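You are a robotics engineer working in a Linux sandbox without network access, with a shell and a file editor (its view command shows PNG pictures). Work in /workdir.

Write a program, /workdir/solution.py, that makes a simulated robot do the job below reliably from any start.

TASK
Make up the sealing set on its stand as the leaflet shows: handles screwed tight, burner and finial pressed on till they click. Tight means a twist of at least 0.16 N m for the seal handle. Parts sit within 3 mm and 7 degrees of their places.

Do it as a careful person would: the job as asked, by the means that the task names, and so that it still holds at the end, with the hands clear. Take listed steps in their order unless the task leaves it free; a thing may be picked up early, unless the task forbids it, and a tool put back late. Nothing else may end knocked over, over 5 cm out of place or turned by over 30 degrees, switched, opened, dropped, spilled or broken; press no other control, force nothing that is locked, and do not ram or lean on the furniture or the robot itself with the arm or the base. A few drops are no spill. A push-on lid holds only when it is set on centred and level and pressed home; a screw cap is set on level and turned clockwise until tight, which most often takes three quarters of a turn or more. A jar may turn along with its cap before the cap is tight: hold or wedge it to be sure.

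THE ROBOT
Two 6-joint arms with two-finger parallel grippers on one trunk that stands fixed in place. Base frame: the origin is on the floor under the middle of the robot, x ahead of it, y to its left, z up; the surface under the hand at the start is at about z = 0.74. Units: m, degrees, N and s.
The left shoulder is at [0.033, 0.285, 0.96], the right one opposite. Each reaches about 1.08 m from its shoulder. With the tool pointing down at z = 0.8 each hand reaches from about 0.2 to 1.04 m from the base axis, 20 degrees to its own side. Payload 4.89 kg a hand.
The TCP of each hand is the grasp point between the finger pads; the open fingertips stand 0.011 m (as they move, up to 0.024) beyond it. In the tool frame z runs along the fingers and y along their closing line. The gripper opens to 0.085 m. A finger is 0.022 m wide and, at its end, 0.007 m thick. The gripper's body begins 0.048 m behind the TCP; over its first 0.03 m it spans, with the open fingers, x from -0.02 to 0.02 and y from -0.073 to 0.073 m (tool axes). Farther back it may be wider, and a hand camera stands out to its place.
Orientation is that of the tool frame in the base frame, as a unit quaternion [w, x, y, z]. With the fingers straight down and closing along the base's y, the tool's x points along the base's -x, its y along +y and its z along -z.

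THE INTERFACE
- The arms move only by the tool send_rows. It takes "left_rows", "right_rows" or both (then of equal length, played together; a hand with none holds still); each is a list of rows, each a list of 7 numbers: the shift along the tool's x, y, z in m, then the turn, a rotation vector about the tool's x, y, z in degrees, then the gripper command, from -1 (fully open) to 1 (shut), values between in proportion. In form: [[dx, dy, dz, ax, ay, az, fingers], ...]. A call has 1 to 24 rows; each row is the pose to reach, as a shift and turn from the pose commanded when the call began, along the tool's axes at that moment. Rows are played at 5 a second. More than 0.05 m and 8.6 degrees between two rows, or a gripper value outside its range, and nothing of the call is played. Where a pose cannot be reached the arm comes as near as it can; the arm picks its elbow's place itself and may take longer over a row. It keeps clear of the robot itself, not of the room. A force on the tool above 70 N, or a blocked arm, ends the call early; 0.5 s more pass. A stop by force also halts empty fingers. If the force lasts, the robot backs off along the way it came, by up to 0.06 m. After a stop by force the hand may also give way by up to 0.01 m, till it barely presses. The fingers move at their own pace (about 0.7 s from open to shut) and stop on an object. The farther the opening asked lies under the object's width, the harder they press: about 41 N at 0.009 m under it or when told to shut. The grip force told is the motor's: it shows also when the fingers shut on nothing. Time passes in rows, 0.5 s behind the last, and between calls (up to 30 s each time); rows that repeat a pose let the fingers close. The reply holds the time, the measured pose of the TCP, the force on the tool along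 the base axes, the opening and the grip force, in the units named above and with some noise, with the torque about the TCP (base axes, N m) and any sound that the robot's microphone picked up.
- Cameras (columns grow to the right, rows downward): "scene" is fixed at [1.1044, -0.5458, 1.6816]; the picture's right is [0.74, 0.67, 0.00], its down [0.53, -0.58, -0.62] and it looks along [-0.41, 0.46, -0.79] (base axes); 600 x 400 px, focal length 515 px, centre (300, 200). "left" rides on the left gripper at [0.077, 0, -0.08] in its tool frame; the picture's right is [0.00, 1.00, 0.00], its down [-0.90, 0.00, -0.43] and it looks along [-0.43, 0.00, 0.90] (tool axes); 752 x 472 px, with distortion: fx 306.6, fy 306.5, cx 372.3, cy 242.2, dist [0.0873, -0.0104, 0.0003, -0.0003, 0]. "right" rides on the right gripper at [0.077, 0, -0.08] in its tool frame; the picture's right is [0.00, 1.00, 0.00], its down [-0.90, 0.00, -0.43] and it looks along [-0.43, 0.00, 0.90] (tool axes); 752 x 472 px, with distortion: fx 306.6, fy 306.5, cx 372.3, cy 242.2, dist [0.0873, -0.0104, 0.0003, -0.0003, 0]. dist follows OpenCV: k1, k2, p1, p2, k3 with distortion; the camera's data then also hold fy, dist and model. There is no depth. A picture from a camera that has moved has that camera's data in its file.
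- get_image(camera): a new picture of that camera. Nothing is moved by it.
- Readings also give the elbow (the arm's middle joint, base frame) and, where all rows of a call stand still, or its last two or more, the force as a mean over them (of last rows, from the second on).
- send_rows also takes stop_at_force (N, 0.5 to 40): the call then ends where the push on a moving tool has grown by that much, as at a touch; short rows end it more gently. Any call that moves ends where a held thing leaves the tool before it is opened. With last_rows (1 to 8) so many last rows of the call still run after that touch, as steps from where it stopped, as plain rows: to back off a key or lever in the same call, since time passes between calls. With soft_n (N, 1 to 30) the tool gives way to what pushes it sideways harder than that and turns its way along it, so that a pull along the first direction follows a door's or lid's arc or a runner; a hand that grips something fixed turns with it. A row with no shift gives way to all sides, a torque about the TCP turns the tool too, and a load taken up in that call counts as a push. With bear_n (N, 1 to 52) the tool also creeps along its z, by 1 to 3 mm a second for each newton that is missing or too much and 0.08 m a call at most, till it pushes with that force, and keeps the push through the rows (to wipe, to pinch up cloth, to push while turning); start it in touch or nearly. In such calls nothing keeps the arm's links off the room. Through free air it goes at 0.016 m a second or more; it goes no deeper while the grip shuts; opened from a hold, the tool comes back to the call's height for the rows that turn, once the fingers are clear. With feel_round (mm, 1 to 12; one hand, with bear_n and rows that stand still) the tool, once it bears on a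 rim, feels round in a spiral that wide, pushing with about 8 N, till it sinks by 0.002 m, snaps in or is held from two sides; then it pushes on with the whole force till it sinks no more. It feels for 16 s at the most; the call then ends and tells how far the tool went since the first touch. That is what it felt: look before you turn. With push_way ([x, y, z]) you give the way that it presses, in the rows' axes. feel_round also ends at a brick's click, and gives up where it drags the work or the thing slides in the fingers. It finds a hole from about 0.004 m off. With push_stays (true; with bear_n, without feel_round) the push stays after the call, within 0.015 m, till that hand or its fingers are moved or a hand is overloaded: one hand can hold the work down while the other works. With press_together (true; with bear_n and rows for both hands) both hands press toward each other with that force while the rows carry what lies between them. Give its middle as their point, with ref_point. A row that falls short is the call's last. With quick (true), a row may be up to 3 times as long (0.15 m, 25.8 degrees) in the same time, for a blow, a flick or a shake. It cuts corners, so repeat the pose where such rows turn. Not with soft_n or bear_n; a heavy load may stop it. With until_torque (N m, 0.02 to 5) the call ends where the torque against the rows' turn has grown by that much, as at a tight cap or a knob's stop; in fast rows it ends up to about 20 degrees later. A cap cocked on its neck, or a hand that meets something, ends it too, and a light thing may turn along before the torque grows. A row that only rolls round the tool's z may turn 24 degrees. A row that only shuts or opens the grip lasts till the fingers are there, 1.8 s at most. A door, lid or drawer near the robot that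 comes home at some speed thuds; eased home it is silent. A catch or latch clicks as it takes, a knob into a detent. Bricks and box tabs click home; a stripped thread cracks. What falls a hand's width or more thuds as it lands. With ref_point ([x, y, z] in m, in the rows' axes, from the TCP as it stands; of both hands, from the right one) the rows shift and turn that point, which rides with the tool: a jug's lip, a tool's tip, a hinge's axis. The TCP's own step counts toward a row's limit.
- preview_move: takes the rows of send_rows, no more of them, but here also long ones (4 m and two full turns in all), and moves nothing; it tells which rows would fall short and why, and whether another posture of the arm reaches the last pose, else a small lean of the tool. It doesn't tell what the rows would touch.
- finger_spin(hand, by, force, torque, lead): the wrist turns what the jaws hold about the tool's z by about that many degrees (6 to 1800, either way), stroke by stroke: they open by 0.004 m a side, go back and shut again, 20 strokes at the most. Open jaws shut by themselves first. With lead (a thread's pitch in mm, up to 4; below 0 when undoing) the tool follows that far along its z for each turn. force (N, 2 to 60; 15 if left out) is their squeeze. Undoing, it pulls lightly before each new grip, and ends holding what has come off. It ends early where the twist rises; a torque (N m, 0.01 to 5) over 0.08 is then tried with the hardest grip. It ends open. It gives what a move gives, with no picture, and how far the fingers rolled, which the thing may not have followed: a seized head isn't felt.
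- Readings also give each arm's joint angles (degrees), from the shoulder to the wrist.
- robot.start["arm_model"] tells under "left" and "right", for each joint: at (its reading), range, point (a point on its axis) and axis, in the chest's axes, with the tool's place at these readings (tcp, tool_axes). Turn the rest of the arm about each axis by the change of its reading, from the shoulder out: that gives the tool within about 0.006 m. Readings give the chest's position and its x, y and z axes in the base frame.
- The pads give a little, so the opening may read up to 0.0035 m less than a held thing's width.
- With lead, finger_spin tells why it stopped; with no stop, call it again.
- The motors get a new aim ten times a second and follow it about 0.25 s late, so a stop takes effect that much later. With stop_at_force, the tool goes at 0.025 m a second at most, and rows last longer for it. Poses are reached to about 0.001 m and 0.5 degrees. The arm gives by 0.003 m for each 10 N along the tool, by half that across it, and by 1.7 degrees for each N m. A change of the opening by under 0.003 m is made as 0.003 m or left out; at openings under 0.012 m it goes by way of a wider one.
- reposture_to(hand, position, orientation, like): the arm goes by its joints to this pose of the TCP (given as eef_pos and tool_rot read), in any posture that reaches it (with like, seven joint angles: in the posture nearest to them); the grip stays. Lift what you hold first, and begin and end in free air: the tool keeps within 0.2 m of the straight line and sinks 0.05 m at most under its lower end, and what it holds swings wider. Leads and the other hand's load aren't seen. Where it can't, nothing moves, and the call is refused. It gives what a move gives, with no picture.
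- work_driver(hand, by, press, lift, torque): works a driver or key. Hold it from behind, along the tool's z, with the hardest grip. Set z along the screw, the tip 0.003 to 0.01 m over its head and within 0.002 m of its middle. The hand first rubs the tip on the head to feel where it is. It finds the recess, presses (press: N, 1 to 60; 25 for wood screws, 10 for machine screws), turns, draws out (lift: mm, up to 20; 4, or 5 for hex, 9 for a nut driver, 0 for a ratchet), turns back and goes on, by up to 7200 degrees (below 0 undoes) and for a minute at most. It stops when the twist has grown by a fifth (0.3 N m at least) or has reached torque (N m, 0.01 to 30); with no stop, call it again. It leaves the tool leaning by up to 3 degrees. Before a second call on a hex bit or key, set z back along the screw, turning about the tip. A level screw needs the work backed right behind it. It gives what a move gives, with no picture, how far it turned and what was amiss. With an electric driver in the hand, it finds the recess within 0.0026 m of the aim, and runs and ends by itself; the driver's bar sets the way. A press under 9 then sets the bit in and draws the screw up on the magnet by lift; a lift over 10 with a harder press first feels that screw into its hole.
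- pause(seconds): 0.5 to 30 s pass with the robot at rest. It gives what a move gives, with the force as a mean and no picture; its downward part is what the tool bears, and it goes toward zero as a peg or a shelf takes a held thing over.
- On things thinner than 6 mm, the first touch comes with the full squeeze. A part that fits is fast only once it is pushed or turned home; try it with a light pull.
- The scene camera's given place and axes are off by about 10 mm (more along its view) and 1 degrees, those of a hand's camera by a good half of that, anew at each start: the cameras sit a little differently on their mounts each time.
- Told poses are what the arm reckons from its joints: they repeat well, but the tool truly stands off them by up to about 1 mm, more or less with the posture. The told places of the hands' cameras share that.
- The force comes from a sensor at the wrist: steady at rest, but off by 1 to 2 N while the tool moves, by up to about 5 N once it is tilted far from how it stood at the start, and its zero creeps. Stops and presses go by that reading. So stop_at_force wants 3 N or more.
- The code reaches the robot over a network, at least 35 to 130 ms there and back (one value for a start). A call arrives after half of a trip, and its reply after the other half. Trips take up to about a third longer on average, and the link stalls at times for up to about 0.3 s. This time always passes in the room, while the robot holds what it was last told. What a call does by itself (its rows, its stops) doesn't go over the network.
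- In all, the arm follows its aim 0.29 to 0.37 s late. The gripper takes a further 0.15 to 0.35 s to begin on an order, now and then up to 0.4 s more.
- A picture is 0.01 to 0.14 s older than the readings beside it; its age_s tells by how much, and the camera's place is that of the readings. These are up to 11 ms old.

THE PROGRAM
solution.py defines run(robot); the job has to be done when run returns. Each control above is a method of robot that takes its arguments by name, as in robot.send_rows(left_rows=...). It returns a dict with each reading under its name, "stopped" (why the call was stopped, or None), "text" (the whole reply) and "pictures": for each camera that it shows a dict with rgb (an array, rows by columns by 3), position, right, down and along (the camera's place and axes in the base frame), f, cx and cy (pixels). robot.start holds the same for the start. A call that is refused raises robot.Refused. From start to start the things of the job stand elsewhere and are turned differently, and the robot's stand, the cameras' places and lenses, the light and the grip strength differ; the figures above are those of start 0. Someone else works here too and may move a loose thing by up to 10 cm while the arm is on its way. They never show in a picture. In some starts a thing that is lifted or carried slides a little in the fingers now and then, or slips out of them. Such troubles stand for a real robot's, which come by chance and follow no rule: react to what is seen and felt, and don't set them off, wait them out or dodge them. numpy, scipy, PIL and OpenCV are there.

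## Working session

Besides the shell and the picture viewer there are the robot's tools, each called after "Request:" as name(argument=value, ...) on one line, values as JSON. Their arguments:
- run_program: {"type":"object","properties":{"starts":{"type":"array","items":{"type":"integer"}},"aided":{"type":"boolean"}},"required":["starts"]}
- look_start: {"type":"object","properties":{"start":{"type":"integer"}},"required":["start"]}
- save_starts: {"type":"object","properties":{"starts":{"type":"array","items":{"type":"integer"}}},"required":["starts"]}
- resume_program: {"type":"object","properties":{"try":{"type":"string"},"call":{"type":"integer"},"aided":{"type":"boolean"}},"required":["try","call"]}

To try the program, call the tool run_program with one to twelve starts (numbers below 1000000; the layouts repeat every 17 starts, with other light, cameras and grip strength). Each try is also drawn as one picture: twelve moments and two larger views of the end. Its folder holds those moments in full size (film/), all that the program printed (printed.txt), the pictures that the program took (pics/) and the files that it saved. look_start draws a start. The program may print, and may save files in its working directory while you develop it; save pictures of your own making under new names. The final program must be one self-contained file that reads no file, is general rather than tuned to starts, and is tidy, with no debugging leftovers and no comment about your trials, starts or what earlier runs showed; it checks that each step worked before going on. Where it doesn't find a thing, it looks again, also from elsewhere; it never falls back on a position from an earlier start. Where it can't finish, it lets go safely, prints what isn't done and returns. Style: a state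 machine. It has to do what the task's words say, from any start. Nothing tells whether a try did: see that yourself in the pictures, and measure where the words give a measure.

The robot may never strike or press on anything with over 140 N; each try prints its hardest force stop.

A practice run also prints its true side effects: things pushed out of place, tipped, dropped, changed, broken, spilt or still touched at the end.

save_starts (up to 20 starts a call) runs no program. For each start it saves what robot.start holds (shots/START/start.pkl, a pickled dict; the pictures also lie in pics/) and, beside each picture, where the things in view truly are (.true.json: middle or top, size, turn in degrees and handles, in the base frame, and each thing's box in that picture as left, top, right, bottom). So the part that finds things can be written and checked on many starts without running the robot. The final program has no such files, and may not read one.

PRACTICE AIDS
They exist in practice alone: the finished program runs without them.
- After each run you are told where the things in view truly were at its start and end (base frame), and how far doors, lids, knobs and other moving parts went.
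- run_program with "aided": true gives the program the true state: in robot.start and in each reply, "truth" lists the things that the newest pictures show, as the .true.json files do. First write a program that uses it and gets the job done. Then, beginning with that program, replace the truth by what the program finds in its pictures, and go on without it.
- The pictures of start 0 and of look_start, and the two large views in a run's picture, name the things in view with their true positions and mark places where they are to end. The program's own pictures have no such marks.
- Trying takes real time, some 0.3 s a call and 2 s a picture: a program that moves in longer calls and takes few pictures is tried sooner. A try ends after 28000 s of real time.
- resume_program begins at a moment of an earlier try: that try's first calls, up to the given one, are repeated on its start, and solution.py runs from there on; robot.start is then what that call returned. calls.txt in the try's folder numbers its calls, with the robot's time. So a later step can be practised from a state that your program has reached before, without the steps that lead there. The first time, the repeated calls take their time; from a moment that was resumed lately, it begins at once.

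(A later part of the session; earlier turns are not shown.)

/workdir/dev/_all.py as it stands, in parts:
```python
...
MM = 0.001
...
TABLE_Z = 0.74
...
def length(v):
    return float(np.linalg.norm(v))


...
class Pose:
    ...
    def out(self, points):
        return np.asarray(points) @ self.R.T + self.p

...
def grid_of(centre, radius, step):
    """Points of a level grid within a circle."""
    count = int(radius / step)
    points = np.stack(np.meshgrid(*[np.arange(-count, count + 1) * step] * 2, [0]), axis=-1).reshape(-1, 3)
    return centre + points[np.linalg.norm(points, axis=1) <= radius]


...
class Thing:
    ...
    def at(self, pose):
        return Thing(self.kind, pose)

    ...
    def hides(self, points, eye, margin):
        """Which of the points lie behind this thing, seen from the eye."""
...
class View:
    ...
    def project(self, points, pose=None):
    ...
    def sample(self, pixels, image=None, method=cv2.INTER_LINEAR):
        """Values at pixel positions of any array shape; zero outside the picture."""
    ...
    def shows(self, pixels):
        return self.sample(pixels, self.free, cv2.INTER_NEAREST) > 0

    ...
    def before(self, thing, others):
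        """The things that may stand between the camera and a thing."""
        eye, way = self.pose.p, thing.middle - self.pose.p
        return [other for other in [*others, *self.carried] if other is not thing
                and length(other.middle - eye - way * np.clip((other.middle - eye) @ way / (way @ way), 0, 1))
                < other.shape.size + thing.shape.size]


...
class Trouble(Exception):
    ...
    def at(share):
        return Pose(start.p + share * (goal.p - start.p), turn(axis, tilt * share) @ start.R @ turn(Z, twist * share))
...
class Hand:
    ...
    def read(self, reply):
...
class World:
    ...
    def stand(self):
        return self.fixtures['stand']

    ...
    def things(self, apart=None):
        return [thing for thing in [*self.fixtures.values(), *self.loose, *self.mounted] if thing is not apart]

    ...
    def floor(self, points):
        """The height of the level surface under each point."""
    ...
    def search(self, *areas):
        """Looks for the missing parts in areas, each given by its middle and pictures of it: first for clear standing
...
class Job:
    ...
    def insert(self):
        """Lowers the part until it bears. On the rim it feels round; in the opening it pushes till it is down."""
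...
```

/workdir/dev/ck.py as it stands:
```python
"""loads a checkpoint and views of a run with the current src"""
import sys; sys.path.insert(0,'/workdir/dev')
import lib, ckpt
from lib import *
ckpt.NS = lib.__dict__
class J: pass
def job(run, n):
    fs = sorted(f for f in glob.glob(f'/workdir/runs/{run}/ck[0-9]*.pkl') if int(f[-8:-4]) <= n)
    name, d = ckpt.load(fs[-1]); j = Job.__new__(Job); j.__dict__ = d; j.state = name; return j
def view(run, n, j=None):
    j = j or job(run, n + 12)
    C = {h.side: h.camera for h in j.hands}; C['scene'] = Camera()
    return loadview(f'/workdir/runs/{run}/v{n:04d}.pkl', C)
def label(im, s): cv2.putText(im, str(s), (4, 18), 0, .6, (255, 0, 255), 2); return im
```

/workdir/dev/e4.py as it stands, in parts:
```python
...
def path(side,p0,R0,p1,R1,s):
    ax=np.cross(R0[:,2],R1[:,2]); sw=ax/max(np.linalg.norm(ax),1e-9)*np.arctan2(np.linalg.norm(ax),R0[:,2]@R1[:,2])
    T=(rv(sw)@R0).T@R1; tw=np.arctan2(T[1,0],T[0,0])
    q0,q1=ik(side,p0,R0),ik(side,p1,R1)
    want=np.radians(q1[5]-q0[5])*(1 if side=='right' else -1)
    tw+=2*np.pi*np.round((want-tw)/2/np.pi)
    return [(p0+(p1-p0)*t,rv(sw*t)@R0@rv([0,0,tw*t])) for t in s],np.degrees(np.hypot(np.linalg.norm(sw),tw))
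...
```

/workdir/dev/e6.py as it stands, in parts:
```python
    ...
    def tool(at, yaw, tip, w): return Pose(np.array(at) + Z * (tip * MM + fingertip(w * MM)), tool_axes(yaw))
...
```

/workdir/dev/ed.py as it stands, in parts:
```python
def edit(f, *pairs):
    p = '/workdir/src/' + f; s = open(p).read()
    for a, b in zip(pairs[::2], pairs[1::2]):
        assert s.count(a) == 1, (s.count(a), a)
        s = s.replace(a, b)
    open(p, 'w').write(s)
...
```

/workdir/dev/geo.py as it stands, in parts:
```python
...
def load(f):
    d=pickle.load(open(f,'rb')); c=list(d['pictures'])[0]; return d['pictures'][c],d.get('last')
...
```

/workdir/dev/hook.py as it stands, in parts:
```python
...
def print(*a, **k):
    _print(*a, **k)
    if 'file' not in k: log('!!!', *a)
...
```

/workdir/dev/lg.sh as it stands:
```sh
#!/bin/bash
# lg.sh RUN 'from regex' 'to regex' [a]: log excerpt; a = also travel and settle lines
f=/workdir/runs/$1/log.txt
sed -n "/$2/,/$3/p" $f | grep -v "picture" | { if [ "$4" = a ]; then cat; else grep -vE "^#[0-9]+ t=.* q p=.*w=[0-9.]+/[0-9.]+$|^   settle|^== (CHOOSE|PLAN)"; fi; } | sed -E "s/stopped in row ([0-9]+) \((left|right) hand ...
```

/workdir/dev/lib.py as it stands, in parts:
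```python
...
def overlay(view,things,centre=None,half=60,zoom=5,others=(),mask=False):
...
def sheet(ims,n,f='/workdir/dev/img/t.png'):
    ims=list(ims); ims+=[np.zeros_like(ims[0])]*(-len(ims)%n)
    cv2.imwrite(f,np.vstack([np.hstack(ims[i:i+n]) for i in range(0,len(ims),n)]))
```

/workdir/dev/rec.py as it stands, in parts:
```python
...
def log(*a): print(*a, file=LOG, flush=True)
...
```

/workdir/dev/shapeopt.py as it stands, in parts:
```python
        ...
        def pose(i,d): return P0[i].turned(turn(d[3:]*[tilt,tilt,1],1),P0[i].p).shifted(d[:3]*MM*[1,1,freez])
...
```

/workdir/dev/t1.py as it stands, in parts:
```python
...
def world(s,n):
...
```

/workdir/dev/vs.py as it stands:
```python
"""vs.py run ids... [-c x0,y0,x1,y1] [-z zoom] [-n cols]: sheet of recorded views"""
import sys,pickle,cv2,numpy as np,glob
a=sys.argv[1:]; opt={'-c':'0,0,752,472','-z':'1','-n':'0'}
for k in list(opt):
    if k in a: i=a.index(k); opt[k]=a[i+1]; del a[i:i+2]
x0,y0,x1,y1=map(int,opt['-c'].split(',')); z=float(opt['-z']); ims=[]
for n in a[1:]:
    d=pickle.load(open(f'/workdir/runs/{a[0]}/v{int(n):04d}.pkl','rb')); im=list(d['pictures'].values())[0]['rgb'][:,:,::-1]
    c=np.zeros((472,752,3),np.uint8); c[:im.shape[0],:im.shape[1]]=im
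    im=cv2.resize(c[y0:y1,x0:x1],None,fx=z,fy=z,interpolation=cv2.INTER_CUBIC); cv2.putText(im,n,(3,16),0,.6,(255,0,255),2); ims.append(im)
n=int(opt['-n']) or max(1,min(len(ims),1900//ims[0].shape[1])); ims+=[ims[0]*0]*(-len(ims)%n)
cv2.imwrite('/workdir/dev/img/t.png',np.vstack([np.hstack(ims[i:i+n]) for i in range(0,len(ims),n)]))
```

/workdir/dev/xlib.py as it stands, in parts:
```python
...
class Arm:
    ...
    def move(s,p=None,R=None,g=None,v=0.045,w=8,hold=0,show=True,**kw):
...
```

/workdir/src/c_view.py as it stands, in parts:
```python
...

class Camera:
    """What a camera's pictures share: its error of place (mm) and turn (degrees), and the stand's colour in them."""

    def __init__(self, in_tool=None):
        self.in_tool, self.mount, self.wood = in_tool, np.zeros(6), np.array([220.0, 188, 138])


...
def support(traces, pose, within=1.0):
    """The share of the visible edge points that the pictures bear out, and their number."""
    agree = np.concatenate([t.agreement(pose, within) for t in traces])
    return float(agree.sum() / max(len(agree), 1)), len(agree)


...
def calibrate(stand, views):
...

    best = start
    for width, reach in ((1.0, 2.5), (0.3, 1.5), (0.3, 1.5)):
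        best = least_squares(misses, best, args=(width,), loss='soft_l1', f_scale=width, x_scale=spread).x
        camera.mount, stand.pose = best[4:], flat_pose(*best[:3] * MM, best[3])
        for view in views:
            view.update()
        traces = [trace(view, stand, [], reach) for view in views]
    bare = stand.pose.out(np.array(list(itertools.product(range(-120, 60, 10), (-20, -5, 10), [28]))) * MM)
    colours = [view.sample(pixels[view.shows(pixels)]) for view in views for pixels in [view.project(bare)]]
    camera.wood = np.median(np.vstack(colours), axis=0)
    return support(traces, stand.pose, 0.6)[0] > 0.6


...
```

View /workdir/dev/img/t.png

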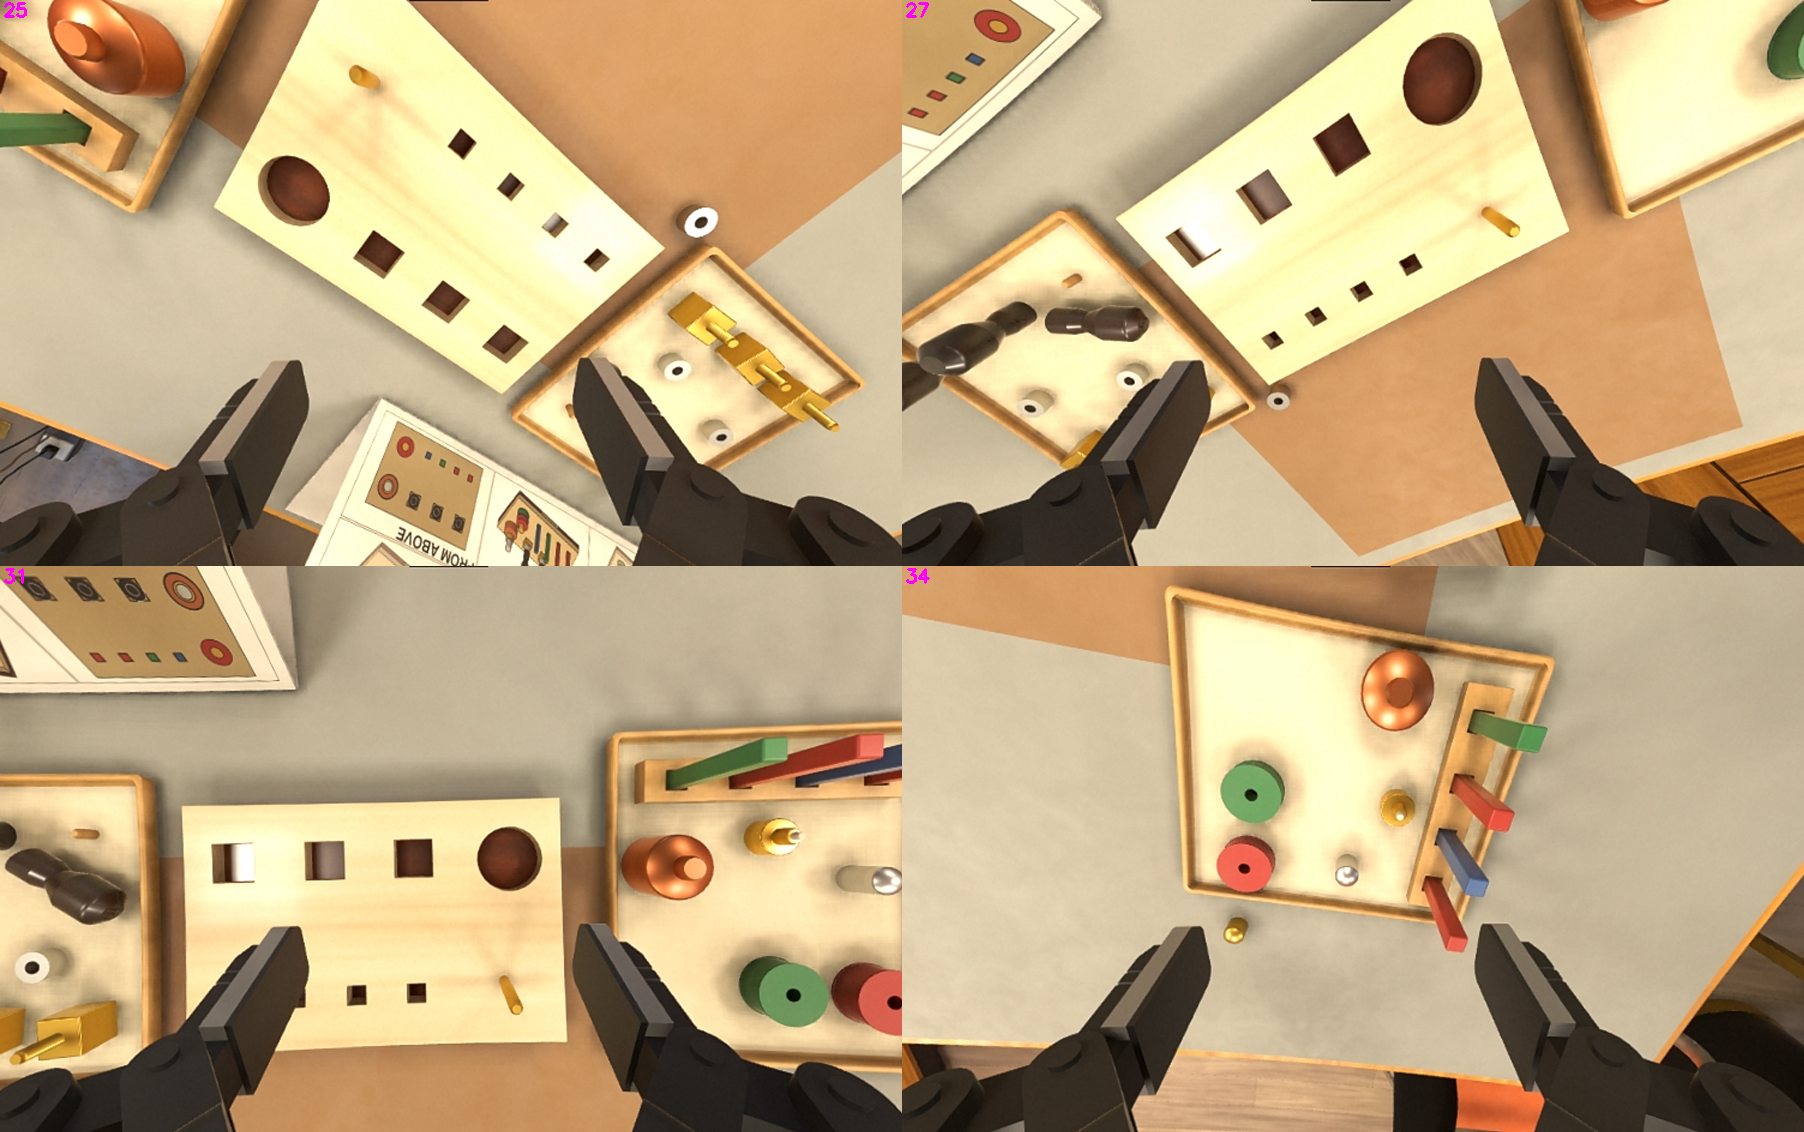

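```bash
cd /workdir/dev && cat > t_col.py <<'EOF'
"""colour statistics of the parts in the surveys"""
from ck import *
import re
data={}
for d in sorted(glob.glob('/workdir/runs/01[4-9]_*')+glob.glob('/workdir/runs/02*')):
    run=os.path.basename(d); L=open(d+'/log.txt').read()
    n=int(re.search(r'== CHOOSE \[\] after call (\d+)',L).group(1)); j=job(run,n); w=j.world
    ids=[(int(a),b) for a,b in re.findall(r'#(\d+) picture (left|right)',L) if n-38<int(a)<=n]
    for side in ('left','right'):
        vs=[view(run,a,j) for a,b in ids if b==side]; e={}
        for p in w.loose:
            for v in vs:
                px=v.project(p.inside); sh=v.shows(px)
                for o in v.before(p,w.things(p)): sh&=~o.hides(p.inside,v.pose.p,MM)
                if sh.any() and length(v.pose.p-p.middle)<.42: e.setdefault(p.kind,[]).append(v.sample(px[sh],cv2.GaussianBlur(v.rgb,(0,0),.8)))
        bare=w.stand.pose.out(np.array(list(itertools.product(range(-120,60,4),range(-35,25,4),[28])))*MM)
        for v in vs:
            px=v.project(bare); sh=v.shows(px)
            if sh.any(): e.setdefault('wood',[]).append(v.sample(px[sh]))
        g=grid_of(w.stand.pose.p,.3,.01); g[:,2]=w.floor(g); g=g[g[:,2]<TABLE_Z+.001]
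        for v in vs:
            px=v.project(g); sh=v.shows(px)
            if sh.any(): e.setdefault('table',[]).append(v.sample(px[sh]))
        data[run,side]={k:np.vstack(x) for k,x in e.items()}
pickle.dump(data,open('col.pkl','wb'))
EOF
time python t_col.py && cat > t_col2.py <<'EOF'
import pickle,numpy as np
np.set_printoptions(precision=2,suppress=True,linewidth=220)
D=pickle.load(open('col.pkl','rb'))
def wc(px): l=np.log(px+10); return np.c_[l[:,0]-l[:,1],l[:,2]-l[:,1]]
for k,e in D.items():
    w=e['wood']; ok=w.max(1)<248; t=wc(e['table']); t=t[(t[:,0]<np.percentile(t[:,0],15)+.05)]
    br=np.vstack([e[x] for x in ('die','burner','finial') if x in e]); br=br[br.max(1)<245]
    cu=e.get('lamp'); cu=np.median(wc(cu[cu.max(1)<245]),0) if cu is not None else None
    print(k[0][-8:],k[1][0],np.median(w,0).astype(int),'ok%.2f'%ok.mean(),np.median(wc(w[ok]),0) if ok.any() else None,'tab',np.median(t,0),'brass',np.median(wc(br),0),'cu',cu)
EOF
python t_col2.py
```

```text
4_start0 l [235 205 157] ok0.93 [ 0.13 -0.25] tab [ 0.06 -0.09] brass [ 0.26 -0.88] cu [ 0.56 -0.51]
4_start0 r [217 189 142] ok1.00 [ 0.13 -0.27] tab [ 0.06 -0.12] brass [ 0.26 -0.9 ] cu [ 0.64 -0.67]
4_start1 l [237 196 140] ok0.91 [ 0.18 -0.31] tab [ 0.09 -0.16] brass [ 0.32 -0.95] cu [ 0.62 -0.58]
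4_start1 r [224 198 148] ok0.93 [ 0.13 -0.27] tab [ 0.04 -0.13] brass [ 0.26 -0.92] cu [ 0.63 -0.65]
_start12 l [244 213 163] ok0.65 [ 0.14 -0.25] tab [ 0.05 -0.11] brass [ 0.27 -0.88] cu [ 0.58 -0.53]
_start12 r [195 165 125] ok1.00 [ 0.16 -0.26] tab [ 0.07 -0.12] brass [ 0.28 -0.9 ] cu [ 0.67 -0.69]
_start14 l [188 156 114] ok1.00 [ 0.17 -0.3 ] tab [ 0.09 -0.14] brass [ 0.3  -0.93] cu [ 0.59 -0.56]
_start14 r [242 199 146] ok0.72 [ 0.19 -0.3 ] tab [ 0.1  -0.16] brass [ 0.3  -0.94] cu [ 0.67 -0.67]
_start13 l [230 196 144] ok0.78 [ 0.16 -0.3 ] tab [ 0.08 -0.15] brass [ 0.29 -0.93] cu [ 0.59 -0.57]
_start13 r [247 215 160] ok0.51 [ 0.15 -0.3 ] tab [ 0.06 -0.15] brass [ 0.28 -0.93] cu [ 0.65 -0.69]
_start15 l [224 195 137] ok0.90 [ 0.13 -0.34] tab [ 0.05 -0.19] brass [ 0.26 -0.96] cu [ 0.56 -0.6 ]
_start15 r [248 205 140] ok0.47 [ 0.18 -0.37] tab [ 0.09 -0.21] brass [ 0.32 -1.01] cu [ 0.67 -0.74]
5_start2 l [253 230 186] ok0.36 [ 0.11 -0.22] tab [ 0.04 -0.07] brass [ 0.25 -0.83] cu [ 0.57 -0.49]
5_start2 r [254 223 172] ok0.34 [ 0.15 -0.25] tab [ 0.06 -0.11] brass [ 0.27 -0.88] cu [ 0.66 -0.66]
5_start3 l [204 179 133] ok1.00 [ 0.12 -0.27] tab [ 0.03 -0.12] brass [ 0.26 -0.91] cu [ 0.55 -0.54]
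5_start3 r [214 188 143] ok1.00 [ 0.12 -0.25] tab [ 0.03 -0.1 ] brass [ 0.25 -0.9 ] cu [ 0.64 -0.64]
5_start5 l [254 228 170] ok0.01 [ 0.19 -0.3 ] tab [ 0.09 -0.13] brass [ 0.31 -0.9 ] cu [ 0.61 -0.55]
5_start5 r [238 211 163] ok0.84 [ 0.12 -0.25] tab [ 0.06 -0.11] brass [ 0.27 -0.88] cu [ 0.68 -0.66]
5_start7 l [210 193 151] ok1.00 [ 0.08 -0.23] tab [-0.  -0.1] brass [ 0.19 -0.86] cu [ 0.49 -0.5 ]
5_start7 r [251 188 129] ok0.41 [ 0.29 -0.36] tab [ 0.2  -0.22] brass [ 0.39 -0.99] cu [ 0.77 -0.73]
5_start8 l [202 176 132] ok1.00 [ 0.13 -0.26] tab [ 0.04 -0.12] brass [ 0.26 -0.89] cu [ 0.56 -0.54]
5_start8 r [232 179 126] ok0.82 [ 0.25 -0.33] tab [ 0.16 -0.18] brass [ 0.39 -0.97] cu [ 0.74 -0.69]
5_start9 l [251 217 156] ok0.38 [ 0.14 -0.31] tab [ 0.05 -0.16] brass [ 0.27 -0.95] cu [ 0.58 -0.59]
5_start9 r [211 179 132] ok1.00 [ 0.15 -0.29] tab [ 0.06 -0.15] brass [ 0.29 -0.93] cu [ 0.68 -0.76]
_start21 l [252 215 153] ok0.35 [ 0.16 -0.32] tab [ 0.07 -0.16] brass [ 0.29 -0.93] cu [ 0.59 -0.6 ]
_start21 r [236 203 141] ok0.82 [ 0.13 -0.34] tab [ 0.05 -0.19] brass [ 0.27 -0.98] cu [ 0.65 -0.72]
_start23 l [248 223 167] ok0.49 [ 0.11 -0.27] tab [ 0.05 -0.13] brass [ 0.25 -0.88] cu [ 0.58 -0.57]
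_start23 r [224 199 148] ok0.93 [ 0.12 -0.28] tab [ 0.05 -0.14] brass [ 0.27 -0.94] cu [ 0.66 -0.72]
_start27 l [254 250 180] ok0.00 None tab [ 0.07 -0.17] brass [ 0.28 -0.96] cu [ 0.62 -0.61]
_start27 r [249 220 162] ok0.45 [ 0.13 -0.3 ] tab [ 0.06 -0.17] brass [ 0.27 -0.96] cu [ 0.67 -0.73]
_start32 l [229 202 156] ok0.98 [ 0.12 -0.24] tab [ 0.02 -0.09] brass [ 0.24 -0.85] cu [ 0.55 -0.5 ]
_start32 r [239 205 153] ok0.78 [ 0.15 -0.27] tab [ 0.06 -0.13] brass [ 0.28 -0.9 ] cu [ 0.65 -0.65]
real	0m6.493s
user	0m6.287s
sys	0m0.233s
```

```bash
cd /workdir && cat dev/ed.py && python - <<'EOF'
import sys; sys.path.insert(0,'dev')
from ed import *
edit('c_view', '''class Camera:
''','''USUAL_WOOD = np.array([220.0, 188, 138])


class Camera:
''', "np.zeros(6), np.array([220.0, 188, 138])", "np.zeros(6), USUAL_WOOD",
'''    bare = stand.pose.out(np.array(list(itertools.product(range(-120, 60, 10), (-20, -5, 10), [28]))) * MM)
    colours = [view.sample(pixels[view.shows(pixels)]) for view in views for pixels in [view.project(bare)]]
    camera.wood = np.median(np.vstack(colours), axis=0)
    return support(traces, stand.pose, 0.6)[0] > 0.6
''','''    camera.wood = wood_colour(stand, views)
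    return support(traces, stand.pose, 0.6)[0] > 0.6


def wood_colour(stand, views):
    """The colour of the stand's bare top. An overexposed channel is made up from the next one."""
    bare = stand.pose.out(np.array(list(itertools.product(range(-120, 60, 10), (-20, -5, 10), [28]))) * MM)
    colours = [view.sample(pixels[view.shows(pixels)]) for view in views for pixels in [view.project(bare)]]
    wood = np.median(np.vstack(colours), axis=0)
    for k in (1, 0):
        if wood[k] > 250:
            wood[k] = max(wood[k], wood[k + 1] * USUAL_WOOD[k] / USUAL_WOOD[k + 1])
    return wood
''')
EOF
grep -n "wood_colour" src/c_view.py; grep -n -B14 -A12 '!!! handle 3' runs/016_start21/log.txt | cut -c1-220
```

```text
def edit(f, *pairs):
    p = '/workdir/src/' + f; s = open(p).read()
    for a, b in zip(pairs[::2], pairs[1::2]):
        assert s.count(a) == 1, (s.count(a), a)
        s = s.replace(a, b)
    open(p, 'w').write(s)
def swap(f, start, end, new):
    p = '/workdir/src/' + f; s = open(p).read()
    assert s.count(start) == 1, (s.count(start), start)
    i = s.index(start); j = s.index(end, i + len(start)) if end else len(s)
    open(p, 'w').write(s[:i] + new + s[j:])
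411-#222 t=485.0 send_r r 1 {} p=[ 693.6 -355.7  820.7] F=[-0.7, -0.5, 0.6] T=[0.03, -0.1, -0.01] w=36.9/0.0
412-#223 t=486.6 send_r r 4 q p=[ 685.  -371.4  853.5] F=[-0.1, -0.5, -0.6] T=[0.12, -0.07, 0.01] w=36.9/0.1
413-== CHOOSE [handle 3] after call 223
414-== PLAN [handle 3] after call 223
415-   plan_step 0.0s: right cost 0.1 pitch 0 tip [ 0.  0. 45.] open 35.1 final True pick [ 696.86 -349.91  745.  ] tilt 0.0 az 0 yaw 0.0 goal [678.51 -75.55 798.87] tilt 0.0 az 0 yaw -174.1
416-== APPROACH [handle 3] after call 223
417-#224 t=489.3 send_r r 9 q p=[ 696.2 -350.   856.1] F=[-0.5, -0.5, 0.8] T=[0.07, -0.08, 0.01] w=36.9/0.1
418-#225 picture right
419-   settle 0.0s: handle like 0.22 d=[1.05 0.28 0.  ] tilt 0
420-   settle 0.0s: handle like 0.34 d=[ 2.39 -0.07  0.  ] tilt 0
421-== GRASP [handle 3] after call 225
422-#226 t=490.7 send_r r 2 q p=[ 698.1 -349.4  856. ] F=[-0.4, -1.1, 0.6] T=[0.16, -0.05, 0.0] w=36.9/0.0
423-#227 t=493.2 send_r r 9 {'stop_at_force': 5} p=[ 698.  -349.4  813.6] F=[0.0, -0.9, 0.7] T=[0.13, 0.0, 0.02] w=36.9/0.0
424-#228 t=494.8 send_r r 1 {} p=[ 698.  -349.4  813.6] F=[-0.4, -1.3, 0.8] T=[0.19, -0.06, 0.01] w=0.0/30.5
425:!!! handle 3, GRASP: the fingers shut to 0 mm, not on the part
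426-== RECOVER [handle 3] after call 228
427-#229 t=496.0 send_r r 2 {} p=[ 698.  -349.4  813.6] F=[-0.3, -0.8, 0.4] T=[0.13, -0.05, 0.01] w=0.0/30.4
428-#230 t=497.4 send_r r 1 {} p=[ 698.  -349.4  813.6] F=[-0.2, -0.8, 0.8] T=[0.12, -0.04, 0.02] w=8.1/0.0
429-#231 t=499.4 send_r r 6 q p=[ 698.2 -349.4  873.5] F=[0.6, -0.3, 0.6] T=[0.05, 0.09, 0.0] w=8.1/0.1
430-== FIND [handle 3] after call 231
431-#232 t=502.0 send_r r 9 q p=[ 700.2 -355.2  958. ] F=[0.1, -0.7, 0.5] T=[0.11, 0.03, -0.01] w=85.3/0.1
432-#233 picture right
433-#234 t=504.8 send_r r 9 q p=[ 691.8 -349.6  957.9] F=[0.5, -1.0, 0.3] T=[0.15, 0.07, 0.0] w=85.3/0.0
434-#235 picture right
435-#236 t=507.5 send_r r 9 q p=[ 700.1 -343.3  958.1] F=[-0.2, -0.7, 0.4] T=[0.1, -0.03, 0.0] w=85.3/0.0
436-#237 picture right
437-   find_tray 0.1s: seal tray True [ 672.06 -364.44  740.  ] tilt 0.0 az 0 yaw -10.6Traceback (most recent call last):
  File "<stdin>", line 3, in <module>
  File "/workdir/dev/ed.py", line 2, in edit
    p = '/workdir/src/' + f; s = open(p).read()
                                 ~~~~^^^
FileNotFoundError: [Errno 2] No such file or directory: '/workdir/src/c_view'
```

```bash
cd /workdir && W=200 dev/lg.sh 016_start32 'PLAN .snuffer' 'PLAN .green' | head -50; grep -B6 '!!! snuffer, APP' runs/016_start32/log.txt | cut -c1-150; grep -c . runs/016_*/log.txt; grep -E "leant|left the tool|is_caught|heard" runs/016_*/log.txt | sed -E 's/p=\[.*w=/ w=/' | cut -c1-200
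```

```text
 plan_step 4.3s: left cost 5.0 pitch 15 tip [ 3. 0. 10.] open 27.8 final True pick [707.67 254.9 745. ] yaw 0.0 goal [892.32 15.79 807.96] yaw -22.6
== APPROACH [snuffer] after call 292
!!! snuffer, APPROACH: a red baton nearby is not where it was
== RECOVER [snuffer] after call 294
#295 t=668.2 l 2 {} p=[689. 255.5 838.6] F=[-0.3, -0.4, 0.2] T=[0.07, -0.04, 0.01] w=27.6/0.1
== FIND [snuffer] after call 296
 find_tray 0.1s: lamp tray True [723.26 192.92 740. ] yaw 2.9
 search 0.0s missing {}
 plan_step 5.7s: left cost 5.3 pitch 15 tip [3. 0. 8.] open 27.8 final True pick [707.97 254.28 745. ] yaw -105.0 goal [892.32 15.79 807.96] yaw -22.6
== APPROACH [snuffer] after call 302
== GRASP [snuffer] after call 304
#306 t=691.3 l 13 {sf5} p=[709.4 257.2 776.6] F=[-0.9, 0.8, 0.9] T=[-0.05, -0.11, 0.07] w=27.6/0.1
#307 t=692.8 l 1 {} p=[709.4 257.2 776.6] F=[-1.0, 0.9, 0.6] T=[-0.07, -0.12, 0.08] w=0.0/35.2
!!! snuffer, GRASP: the fingers shut to 0 mm, not on the part
== RECOVER [snuffer] after call 307
#308 t=694.0 l 2 {} p=[709.4 257.1 776.6] F=[-1.0, 0.7, 1.0] T=[-0.03, -0.13, 0.07] w=0.0/35.6
#309 t=695.9 l 1 {} p=[709.4 257.1 776.6] F=[-1.0, 0.8, 0.9] T=[-0.04, -0.12, 0.07] w=8.0/0.0
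== FIND [snuffer] after call 310
 find_tray 0.1s: lamp tray True [723.23 192.89 740. ] yaw 2.9
 search 0.2s missing {}
 snuffer [705.96 179.03 745. ] yaw 0.0
 plan_step 4.9s: left cost 4.9 pitch 15 tip [3. 0. 8.] open 27.8 final True pick [705.96 179.03 745. ] yaw 0.0 goal [892.32 15.79 807.96] yaw -22.6
== APPROACH [snuffer] after call 316
== GRASP [snuffer] after call 318
#320 t=718.8 l 13 {sf5} p=[703. 178.7 776.8] F=[0.3, -0.4, 0.2] T=[0.07, 0.05, 0.02] w=27.6/0.1
#321 t=720.4 l 1 {} p=[702.9 178.7 776.5] F=[0.4, -0.1, 0.3] T=[0.03, 0.06, 0.01] w=18.8/43.9
== CARRY [snuffer] after call 322
 fit_held 0.0s: d=[-0. -0.07 0.15] turn=[ 0.01 0.01 -0. ] sup=(0.896891713142395, 68)
 refit_stand 0.0s: True [805.14 -39.12 740.08] yaw 7.3
 fit_seated 0.0s: burner like 0.77 d=[ 0.28 -0. 0. ] at [93.66 43.1 54. ]
== INSERT [snuffer] after call 324
#326 t=730.7 l 12 {sf4} p=[889.8 16.5 839.7] F=[-0.2, 0.4, 0.7] T=[-0.04, -0.05, 0.0] w=18.8/43.5 STOP12
 lower_to 0.0s: short -0.0 slid 0.1
#327 t=732.0 l 1 {} p=[889.8 16.6 839.7] F=[-0.6, 0.3, -0.2] T=[-0.01, -0.09, 0.01] w=27.6/0.1
== CHECK [snuffer] after call 328
 fit_seated 0.0s: snuffer like 0.84 d=[-0.32 -0.12 0.28] at [93.33 43.02 68.28]
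   settle 0.0s: snuffer like 1.0 d=[ 0.3  -0.83  0.  ] tilt 0
   settle 0.0s: green spool like None d=[0. 0. 0.] tilt 0
   settle 0.0s: snuffer like 1.0 d=[ 0.01 -0.    0.  ] tilt 0
   settle 0.0s: red baton like 0.11 d=[-0.13  0.18  0.  ] tilt 0
   settle 0.0s: blue baton like 0.55 d=[ 0.18 -0.49  0.  ] tilt 0
   settle 0.0s: red baton like 0.64 d=[-0.24 -1.03  0.  ] tilt 0
!!! snuffer, APPROACH: a red baton nearby is not where it was
runs/016_start21/log.txt:899
runs/016_start23/log.txt:801
runs/016_start27/log.txt:1373
runs/016_start32/log.txt:882
runs/016_start21/log.txt:#328 t=715.4 send_r l 6 {'bear_n': 25, 'push_way': [-0.0004637430863301731, -0.0019449225129278378, 0.9999980011073863]}  w=12.1/37.6 heard: snap
runs/016_start21/log.txt:#394 t=832.0 send_r l 6 {'bear_n': 25, 'push_way': [0.004353570707545191, 0.0010174322727917822, 0.9999900055768882]}  w=0.0/28.0 heard: snap
runs/016_start21/log.txt:   is_caught 0.0s: False
runs/016_start23/log.txt:#283 t=598.3 send_r l 6 {'bear_n': 35, 'push_way': [0.011018887236322349, -0.006205120823937694, 0.9999200371027843]}  w=12.0/46.6 heard: snap
runs/016_start23/log.txt:#345 t=704.3 send_r l 6 {'bear_n': 25, 'push_way': [0.004305022125532123, 0.0012168542316706324, 0.9999899929750684]}  w=0.0/36.7 heard: snap
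runs/016_start27/log.txt:   is_caught 0.0s: False
runs/016_start32/log.txt:   is_caught 0.0s: False
runs/016_start32/log.txt:#289 t=654.8 send_r l 6 {'bear_n': 25, 'push_way': [0.1459221372549412, -0.002652366026511657, 0.989292522368087]}  w=12.0/43.5 heard: snap
runs/016_start32/log.txt:#376 t=851.3 send_r r 6 {'bear_n': 25, 'push_way': [0.15191881922510897, -0.000678307273194758, 0.9883927419120861]}  w=0.0/34.2 heard: snap
```

```bash
cd /workdir && python - <<'EOF'
import sys; sys.path.insert(0,'dev')
from ed import *
edit('c_view.py', '''class Camera:
''','''USUAL_WOOD = np.array([220.0, 188, 138])


class Camera:
''', "np.zeros(6), np.array([220.0, 188, 138])", "np.zeros(6), USUAL_WOOD",
'''    bare = stand.pose.out(np.array(list(itertools.product(range(-120, 60, 10), (-20, -5, 10), [28]))) * MM)
    colours = [view.sample(pixels[view.shows(pixels)]) for view in views for pixels in [view.project(bare)]]
    camera.wood = np.median(np.vstack(colours), axis=0)
    return support(traces, stand.pose, 0.6)[0] > 0.6
''','''    camera.wood = wood_colour(stand, views)
    return support(traces, stand.pose, 0.6)[0] > 0.6


def wood_colour(stand, views):
    """The colour of the stand's bare top. An overexposed channel is made up from the next one."""
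    bare = stand.pose.out(np.array(list(itertools.product(range(-120, 60, 10), (-20, -5, 10), [28]))) * MM)
    colours = [view.sample(pixels[view.shows(pixels)]) for view in views for pixels in [view.project(bare)]]
    wood = np.median(np.vstack(colours), axis=0)
    for k in (1, 0):
        if wood[k] > 250:
            wood[k] = max(wood[k], wood[k + 1] * USUAL_WOOD[k] / USUAL_WOOD[k + 1])
    return wood
''')
EOF
sed -n '393,412p;437,446p' runs/016_start21/log.txt | cut -c1-260; grep -A8 '#304 picture' runs/016_start32/log.txt | cut -c1-150;  python dev/vs.py 016_start21 213 219 225 233 -n 2
```

```text
== APPROACH [handle 3] after call 211
#212 t=466.9 send_r r 16 q p=[ 761.2 -404.2  831.8] F=[0.1, -1.5, 0.1] T=[0.13, -0.06, -0.08] w=37.2/0.0
#213 picture right
   settle 0.0s: handle like 0.46 d=[4.38 2.58 0.  ] tilt 86
   settle 0.0s: handle like 0.46 d=[ 0.03 -0.02  0.  ] tilt 86
== GRASP [handle 3] after call 213
#214 t=468.4 send_r r 3 q p=[ 757.5 -409.   831.8] F=[0.1, -0.6, -0.1] T=[0.05, -0.04, -0.03] w=37.2/0.0
#215 t=472.4 send_r r 16 {'stop_at_force': 5} p=[ 723.  -373.8  774.8] F=[-0.3, -1.6, 0.6] T=[0.11, -0.14, -0.1] w=37.2/0.1
#216 t=473.8 send_r r 1 {} p=[ 722.7 -374.1  774.2] F=[0.0, -1.5, 0.1] T=[0.13, -0.08, -0.08] w=26.7/37.7
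#217 t=475.6 send_r r 5 q p=[ 723.  -374.   794.2] F=[-0.6, -0.8, -0.5] T=[0.08, -0.12, -0.09] w=26.7/37.7
== CARRY [handle 3] after call 217
#218 t=479.2 send_r r 14 q p=[ 689.9 -361.4  839.2] F=[-0.7, -1.0, -0.7] T=[0.14, -0.14, 0.0] w=26.7/37.4
#219 picture right
   fit_held 0.2s: d=[-0.56  0.49  7.22] turn=[ -0.16 -17.04   0.02] sup=(0.5597497224807739, 136)
== SET_DOWN [handle 3] after call 219
#220 t=481.2 send_r r 4 q p=[ 693.2 -356.2  838.5] F=[-0.9, -0.7, -0.4] T=[0.1, -0.16, -0.02] w=26.7/38.1
#221 t=483.6 send_r r 7 {'stop_at_force': 4} p=[ 693.6 -355.7  820.7] F=[-0.5, -0.6, 1.4] T=[0.05, -0.12, 0.0] w=26.7/37.6 stopped in row 7 (right hand): the force on the tool changed by as much as was asked; the commanded pose now lies on the row's line, as f
   lower_to 0.0s: short -1.9 slid 8.6
#222 t=485.0 send_r r 1 {} p=[ 693.6 -355.7  820.7] F=[-0.7, -0.5, 0.6] T=[0.03, -0.1, -0.01] w=36.9/0.0
#223 t=486.6 send_r r 4 q p=[ 685.  -371.4  853.5] F=[-0.1, -0.5, -0.6] T=[0.12, -0.07, 0.01] w=36.9/0.1
   find_tray 0.1s: seal tray True [ 672.06 -364.44  740.  ] tilt 0.0 az 0 yaw -10.6
   refit_stand 0.0s: True [ 718.8  -109.84  740.76] tilt 0.0 az 0 yaw 77.8
   fit_seated 0.0s: handle like 0.04 d=[-0.19  0.13  5.82] at [25.65 44.91 65.32]
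   settle 0.1s: handle like 0.09 d=[ 1.21 -1.04  0.  ] tilt 0
   search 5.1s missing {}
       handle [ 691.91 -383.24  755.65] tilt 86.0 az 46 yaw 45.9
== CHOOSE [handle 3] after call 237
== PLAN [handle 3] after call 237
   plan_step 5.7s: right cost 10.4 pitch 45 tip [ 3.  0. 52.] open 36.7 final False pick [ 691.91 -383.24  755.65] tilt 86.0 az 46 yaw 45.9 goal [ 698.8  -349.84  745.  ] tilt 0.0 az 0 yaw 60.0
== APPROACH [handle 3] after call 237
#304 picture left
   settle 0.0s: snuffer like 0.98 d=[0.29 0.02 0.  ] tilt 0
   settle 0.0s: green spool like 0.95 d=[0.11 0.01 0.  ] tilt 0
   settle 0.0s: snuffer like 0.98 d=[0. 0. 0.] tilt 0
   settle 0.0s: red baton like 0.69 d=[ 0.33 -0.6   0.  ] tilt 0
   settle 0.0s: blue baton like None d=[0. 0. 0.] tilt 0
   settle 0.0s: red baton like None d=[0. 0. 0.] tilt 0
== GRASP [snuffer] after call 304
#305 t=687.9 send_r l 2 q p=[712.8 273.3 837.9] F=[-1.7, 0.8, 0.8] T=[-0.05, -0.22, 0.08] w=27.6/0.1
```

View /workdir/dev/img/t.png

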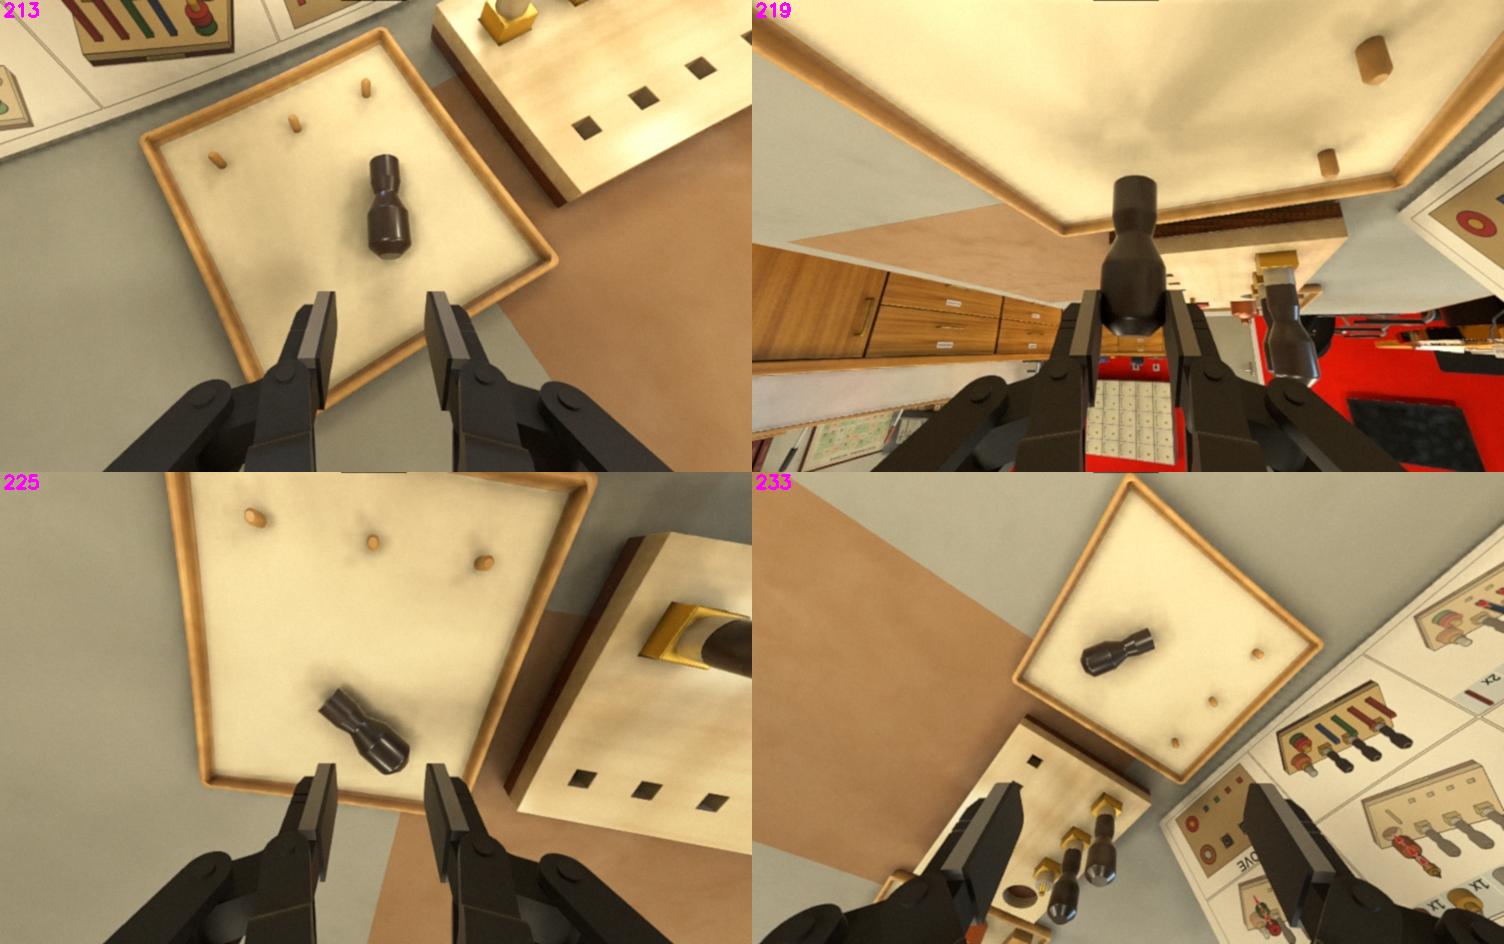

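```bash
cd /workdir/dev && cat > t2.py <<'EOF'
from ck import *
run='016_start21'
j0=job(run,211); j1=job(run,213); j2=job(run,217); j3=job(run,219)
v=view(run,213,j1); u=view(run,219,j1)
h0=[p for p in j0.world.loose if p.kind=='handle'][0]; h1=j1.move.part
a=h1.at(u.tool@j2.held); b=h1.at(u.tool@j3.held); u.carried=[a,b]
ims=[overlay(v,[h],h1.middle,90,2.6) for h in (h0,h1)]
for h in (a,b):
    u.carried=[h]; ims.append(overlay(u,[h],a.middle,117,2))
sheet([cv2.resize(i,(468,468)) for i in ims],4)
EOF
python t2.py; cd ..; grep -h "settle.*handle.*tilt 8[0-9]" runs/01[456]_*/log.txt | awk 'NR%2==1' | cut -c16-80 | paste - - ; grep -h -B12 "== SET_DOWN" runs/01[456]_*/log.txt | grep fit_held | cut -c17-120
```

```text
 handle like 0.87 d=[1.82 1.19 0.  ] tilt 86	 handle like 0.76 d=[-0.09 -0.02  0.  ] tilt 86
 handle like 0.91 d=[-0.01 -0.    0.  ] tilt 86	 handle like 0.84 d=[ 0.34 -0.05  0.  ] tilt 86
 handle like 1.0 d=[ 0.57 -0.23  0.  ] tilt 86	 handle like 1.0 d=[-0.01 -0.1   0.  ] tilt 86
 handle like 0.93 d=[-0.06  0.07  0.  ] tilt 86	 handle like 0.98 d=[-0.56 -0.22  0.  ] tilt 86
 handle like 0.92 d=[0.1  0.28 0.  ] tilt 86	 handle like 0.98 d=[-0.   -0.01  0.  ] tilt 86
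 handle like 0.9 d=[-0.  0.  0.] tilt 86	 handle like 0.76 d=[-0.06 -0.04  0.  ] tilt 86
 handle like None d=[0. 0. 0.] tilt 86	 handle like 0.87 d=[0.04 0.05 0.  ] tilt 86
 handle like 0.8 d=[-0.34 -0.46  0.  ] tilt 86	 handle like 0.75 d=[0.27 0.09 0.  ] tilt 86
 handle like 0.85 d=[-0. -0.  0.] tilt 86	 handle like 0.84 d=[-0.01 -0.01  0.  ] tilt 86
 handle like 0.87 d=[0.27 0.02 0.  ] tilt 86	 handle like 0.91 d=[ 0.57 -0.54  0.  ] tilt 86
 handle like 0.95 d=[-0.49  1.34  0.  ] tilt 86	 handle like 0.9 d=[-0.11 -0.19  0.  ] tilt 86
 handle like 0.59 d=[ 0.48 -0.23  0.  ] tilt 86	 handle like 0.49 d=[-0.97  0.09  0.  ] tilt 86
 handle like 0.99 d=[1.5  0.03 0.  ] tilt 86	 handle like 0.93 d=[-1.15  0.28  0.  ] tilt 86
 handle like 0.8 d=[ 1.17 -0.85  0.  ] tilt 86	 handle like 0.99 d=[-1.46 -1.86  0.  ] tilt 86
 handle like 0.96 d=[-0.52  1.27  0.  ] tilt 86	 handle like 0.91 d=[0.31 0.07 0.  ] tilt 86
 handle like 0.9 d=[-0.01  0.    0.  ] tilt 86	 handle like 0.89 d=[-0.01 -0.02  0.  ] tilt 86
 handle like 0.7 d=[-0.41  0.41  0.  ] tilt 86	 handle like 0.66 d=[-0.75 -0.27  0.  ] tilt 86
 handle like 0.46 d=[4.38 2.58 0.  ] tilt 86	 handle like 0.66 d=[0.1  0.22 0.  ] tilt 86
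 handle like 0.98 d=[-0.49 -1.15  0.  ] tilt 86	 handle like 0.9 d=[ 0.52 -0.14  0.  ] tilt 86
 handle like 0.94 d=[-0. -0.  0.] tilt 86	 handle like 1.0 d=[ 1.43 -1.16  0.  ] tilt 86
 handle like 0.95 d=[-0.81 -0.08  0.  ] tilt 86	 handle like 0.91 d=[-0.7  -1.13  0.  ] tilt 86
 handle like 0.91 d=[0.36 2.54 0.  ] tilt 86	
: d=[0.04 0.45 0.79] turn=[0.05 0.01 0.  ] sup=(0.8683385252952576, 129)
: d=[ 0.07  0.03 -1.08] turn=[-0.   -0.01 -0.  ] sup=(0.7987805008888245, 164)
: d=[ 0.02 -0.06  0.77] turn=[ 0.07  0.   -0.  ] sup=(0.7045454382896423, 132)
: d=[ 0.04  0.24 -0.39] turn=[-0.   -0.01 -0.  ] sup=(0.8165527582168579, 153)
: d=[-0.01  0.1  -0.74] turn=[ 0.05 -0.    0.  ] sup=(0.8931297659873962, 131)
: d=[-0.    0.04 -0.27] turn=[ 0.07 -0.    0.13] sup=(0.7516858577728271, 103)
: d=[ 7.19 -0.42  1.24] turn=[-0.06 15.37 -0.01] sup=(0.9285714030265808, 84)
: d=[ 0.   -0.02 -0.55] turn=[-0.15  0.   -0.01] sup=(0.6972708106040955, 147)
: d=[-0.   -0.03 -2.67] turn=[-0.01 -0.   -0.11] sup=(0.8756452798843384, 142)
: d=[ 0.    0.04 -0.09] turn=[-0.08  0.   -0.03] sup=(0.7323943376541138, 142)
: d=[ 0.   -0.01 -2.09] turn=[ 0.01 -0.    0.04] sup=(0.7195820808410645, 138)
: d=[ 0.   -0.02 -1.77] turn=[-0.02  0.    0.02] sup=(0.7452572584152222, 135)
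: d=[ 0.01  0.02 -0.13] turn=[-0.08 -0.    0.06] sup=(0.7585518956184387, 134)
: d=[ 0.   -0.03 -0.07] turn=[-0.01 -0.   -0.06] sup=(0.731157124042511, 134)
: d=[ 0.02 -0.06 -0.58] turn=[ 0.   -0.01  0.  ] sup=(0.8441558480262756, 154)
: d=[-0.01 -0.16 -0.94] turn=[ 0.14 -0.    0.  ] sup=(0.7538461685180664, 130)
: d=[ 0.01  0.33 -1.37] turn=[0.01 0.   0.  ] sup=(0.8333333134651184, 84)
: d=[ 2.68 -0.43 -1.61] turn=[0.06 5.39 0.01] sup=(0.9147655963897705, 154)
: d=[ 0.01 -0.17  0.47] turn=[-0.28 -0.   -0.  ] sup=(0.6793892979621887, 131)
: d=[ 0.01 -0.05 -0.42] turn=[-0.11 -0.    0.04] sup=(0.8243120908737183, 103)
: d=[ 0.04 -0.15  0.06] turn=[-0.   -0.01 -0.  ] sup=(0.6873403787612915, 154)
: d=[-0.01 -0.15  0.73] turn=[-0.24 -0.   -0.  ] sup=(0.7725082039833069, 129)
: d=[ 0.01  0.   -0.04] turn=[0.15 0.01 0.02] sup=(0.7604166865348816, 96)
: d=[ 0.01 -0.34 -1.44] turn=[ 0.  0. -0.] sup=(0.845678985118866, 162)
: d=[-0.01 -0.21  0.5 ] turn=[-0.19 -0.01 -0.  ] sup=(0.859375, 128)
: d=[-1.34 -0.27  1.36] turn=[-0.01  0.67  0.  ] sup=(0.9248433709144592, 142)
: d=[-0.56  0.49  7.22] turn=[ -0.16 -17.04   0.02] sup=(0.5597497224807739, 136)
: d=[ 0.01 -0.41 -0.33] turn=[ 0.27 -0.03 -0.  ] sup=(0.8244274854660034, 131)
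: d=[ 0.03 -0.24  0.15] turn=[-0.2  -0.01 -0.  ] sup=(0.8515625, 128)
: d=[-0.26  0.09  4.04] turn=[-0.18 -4.06  0.01] sup=(0.647363007068634, 132)
: d=[ 3.12  0.19 -0.32] turn=[0.02 6.06 0.  ] sup=(0.8928571343421936, 56)
```

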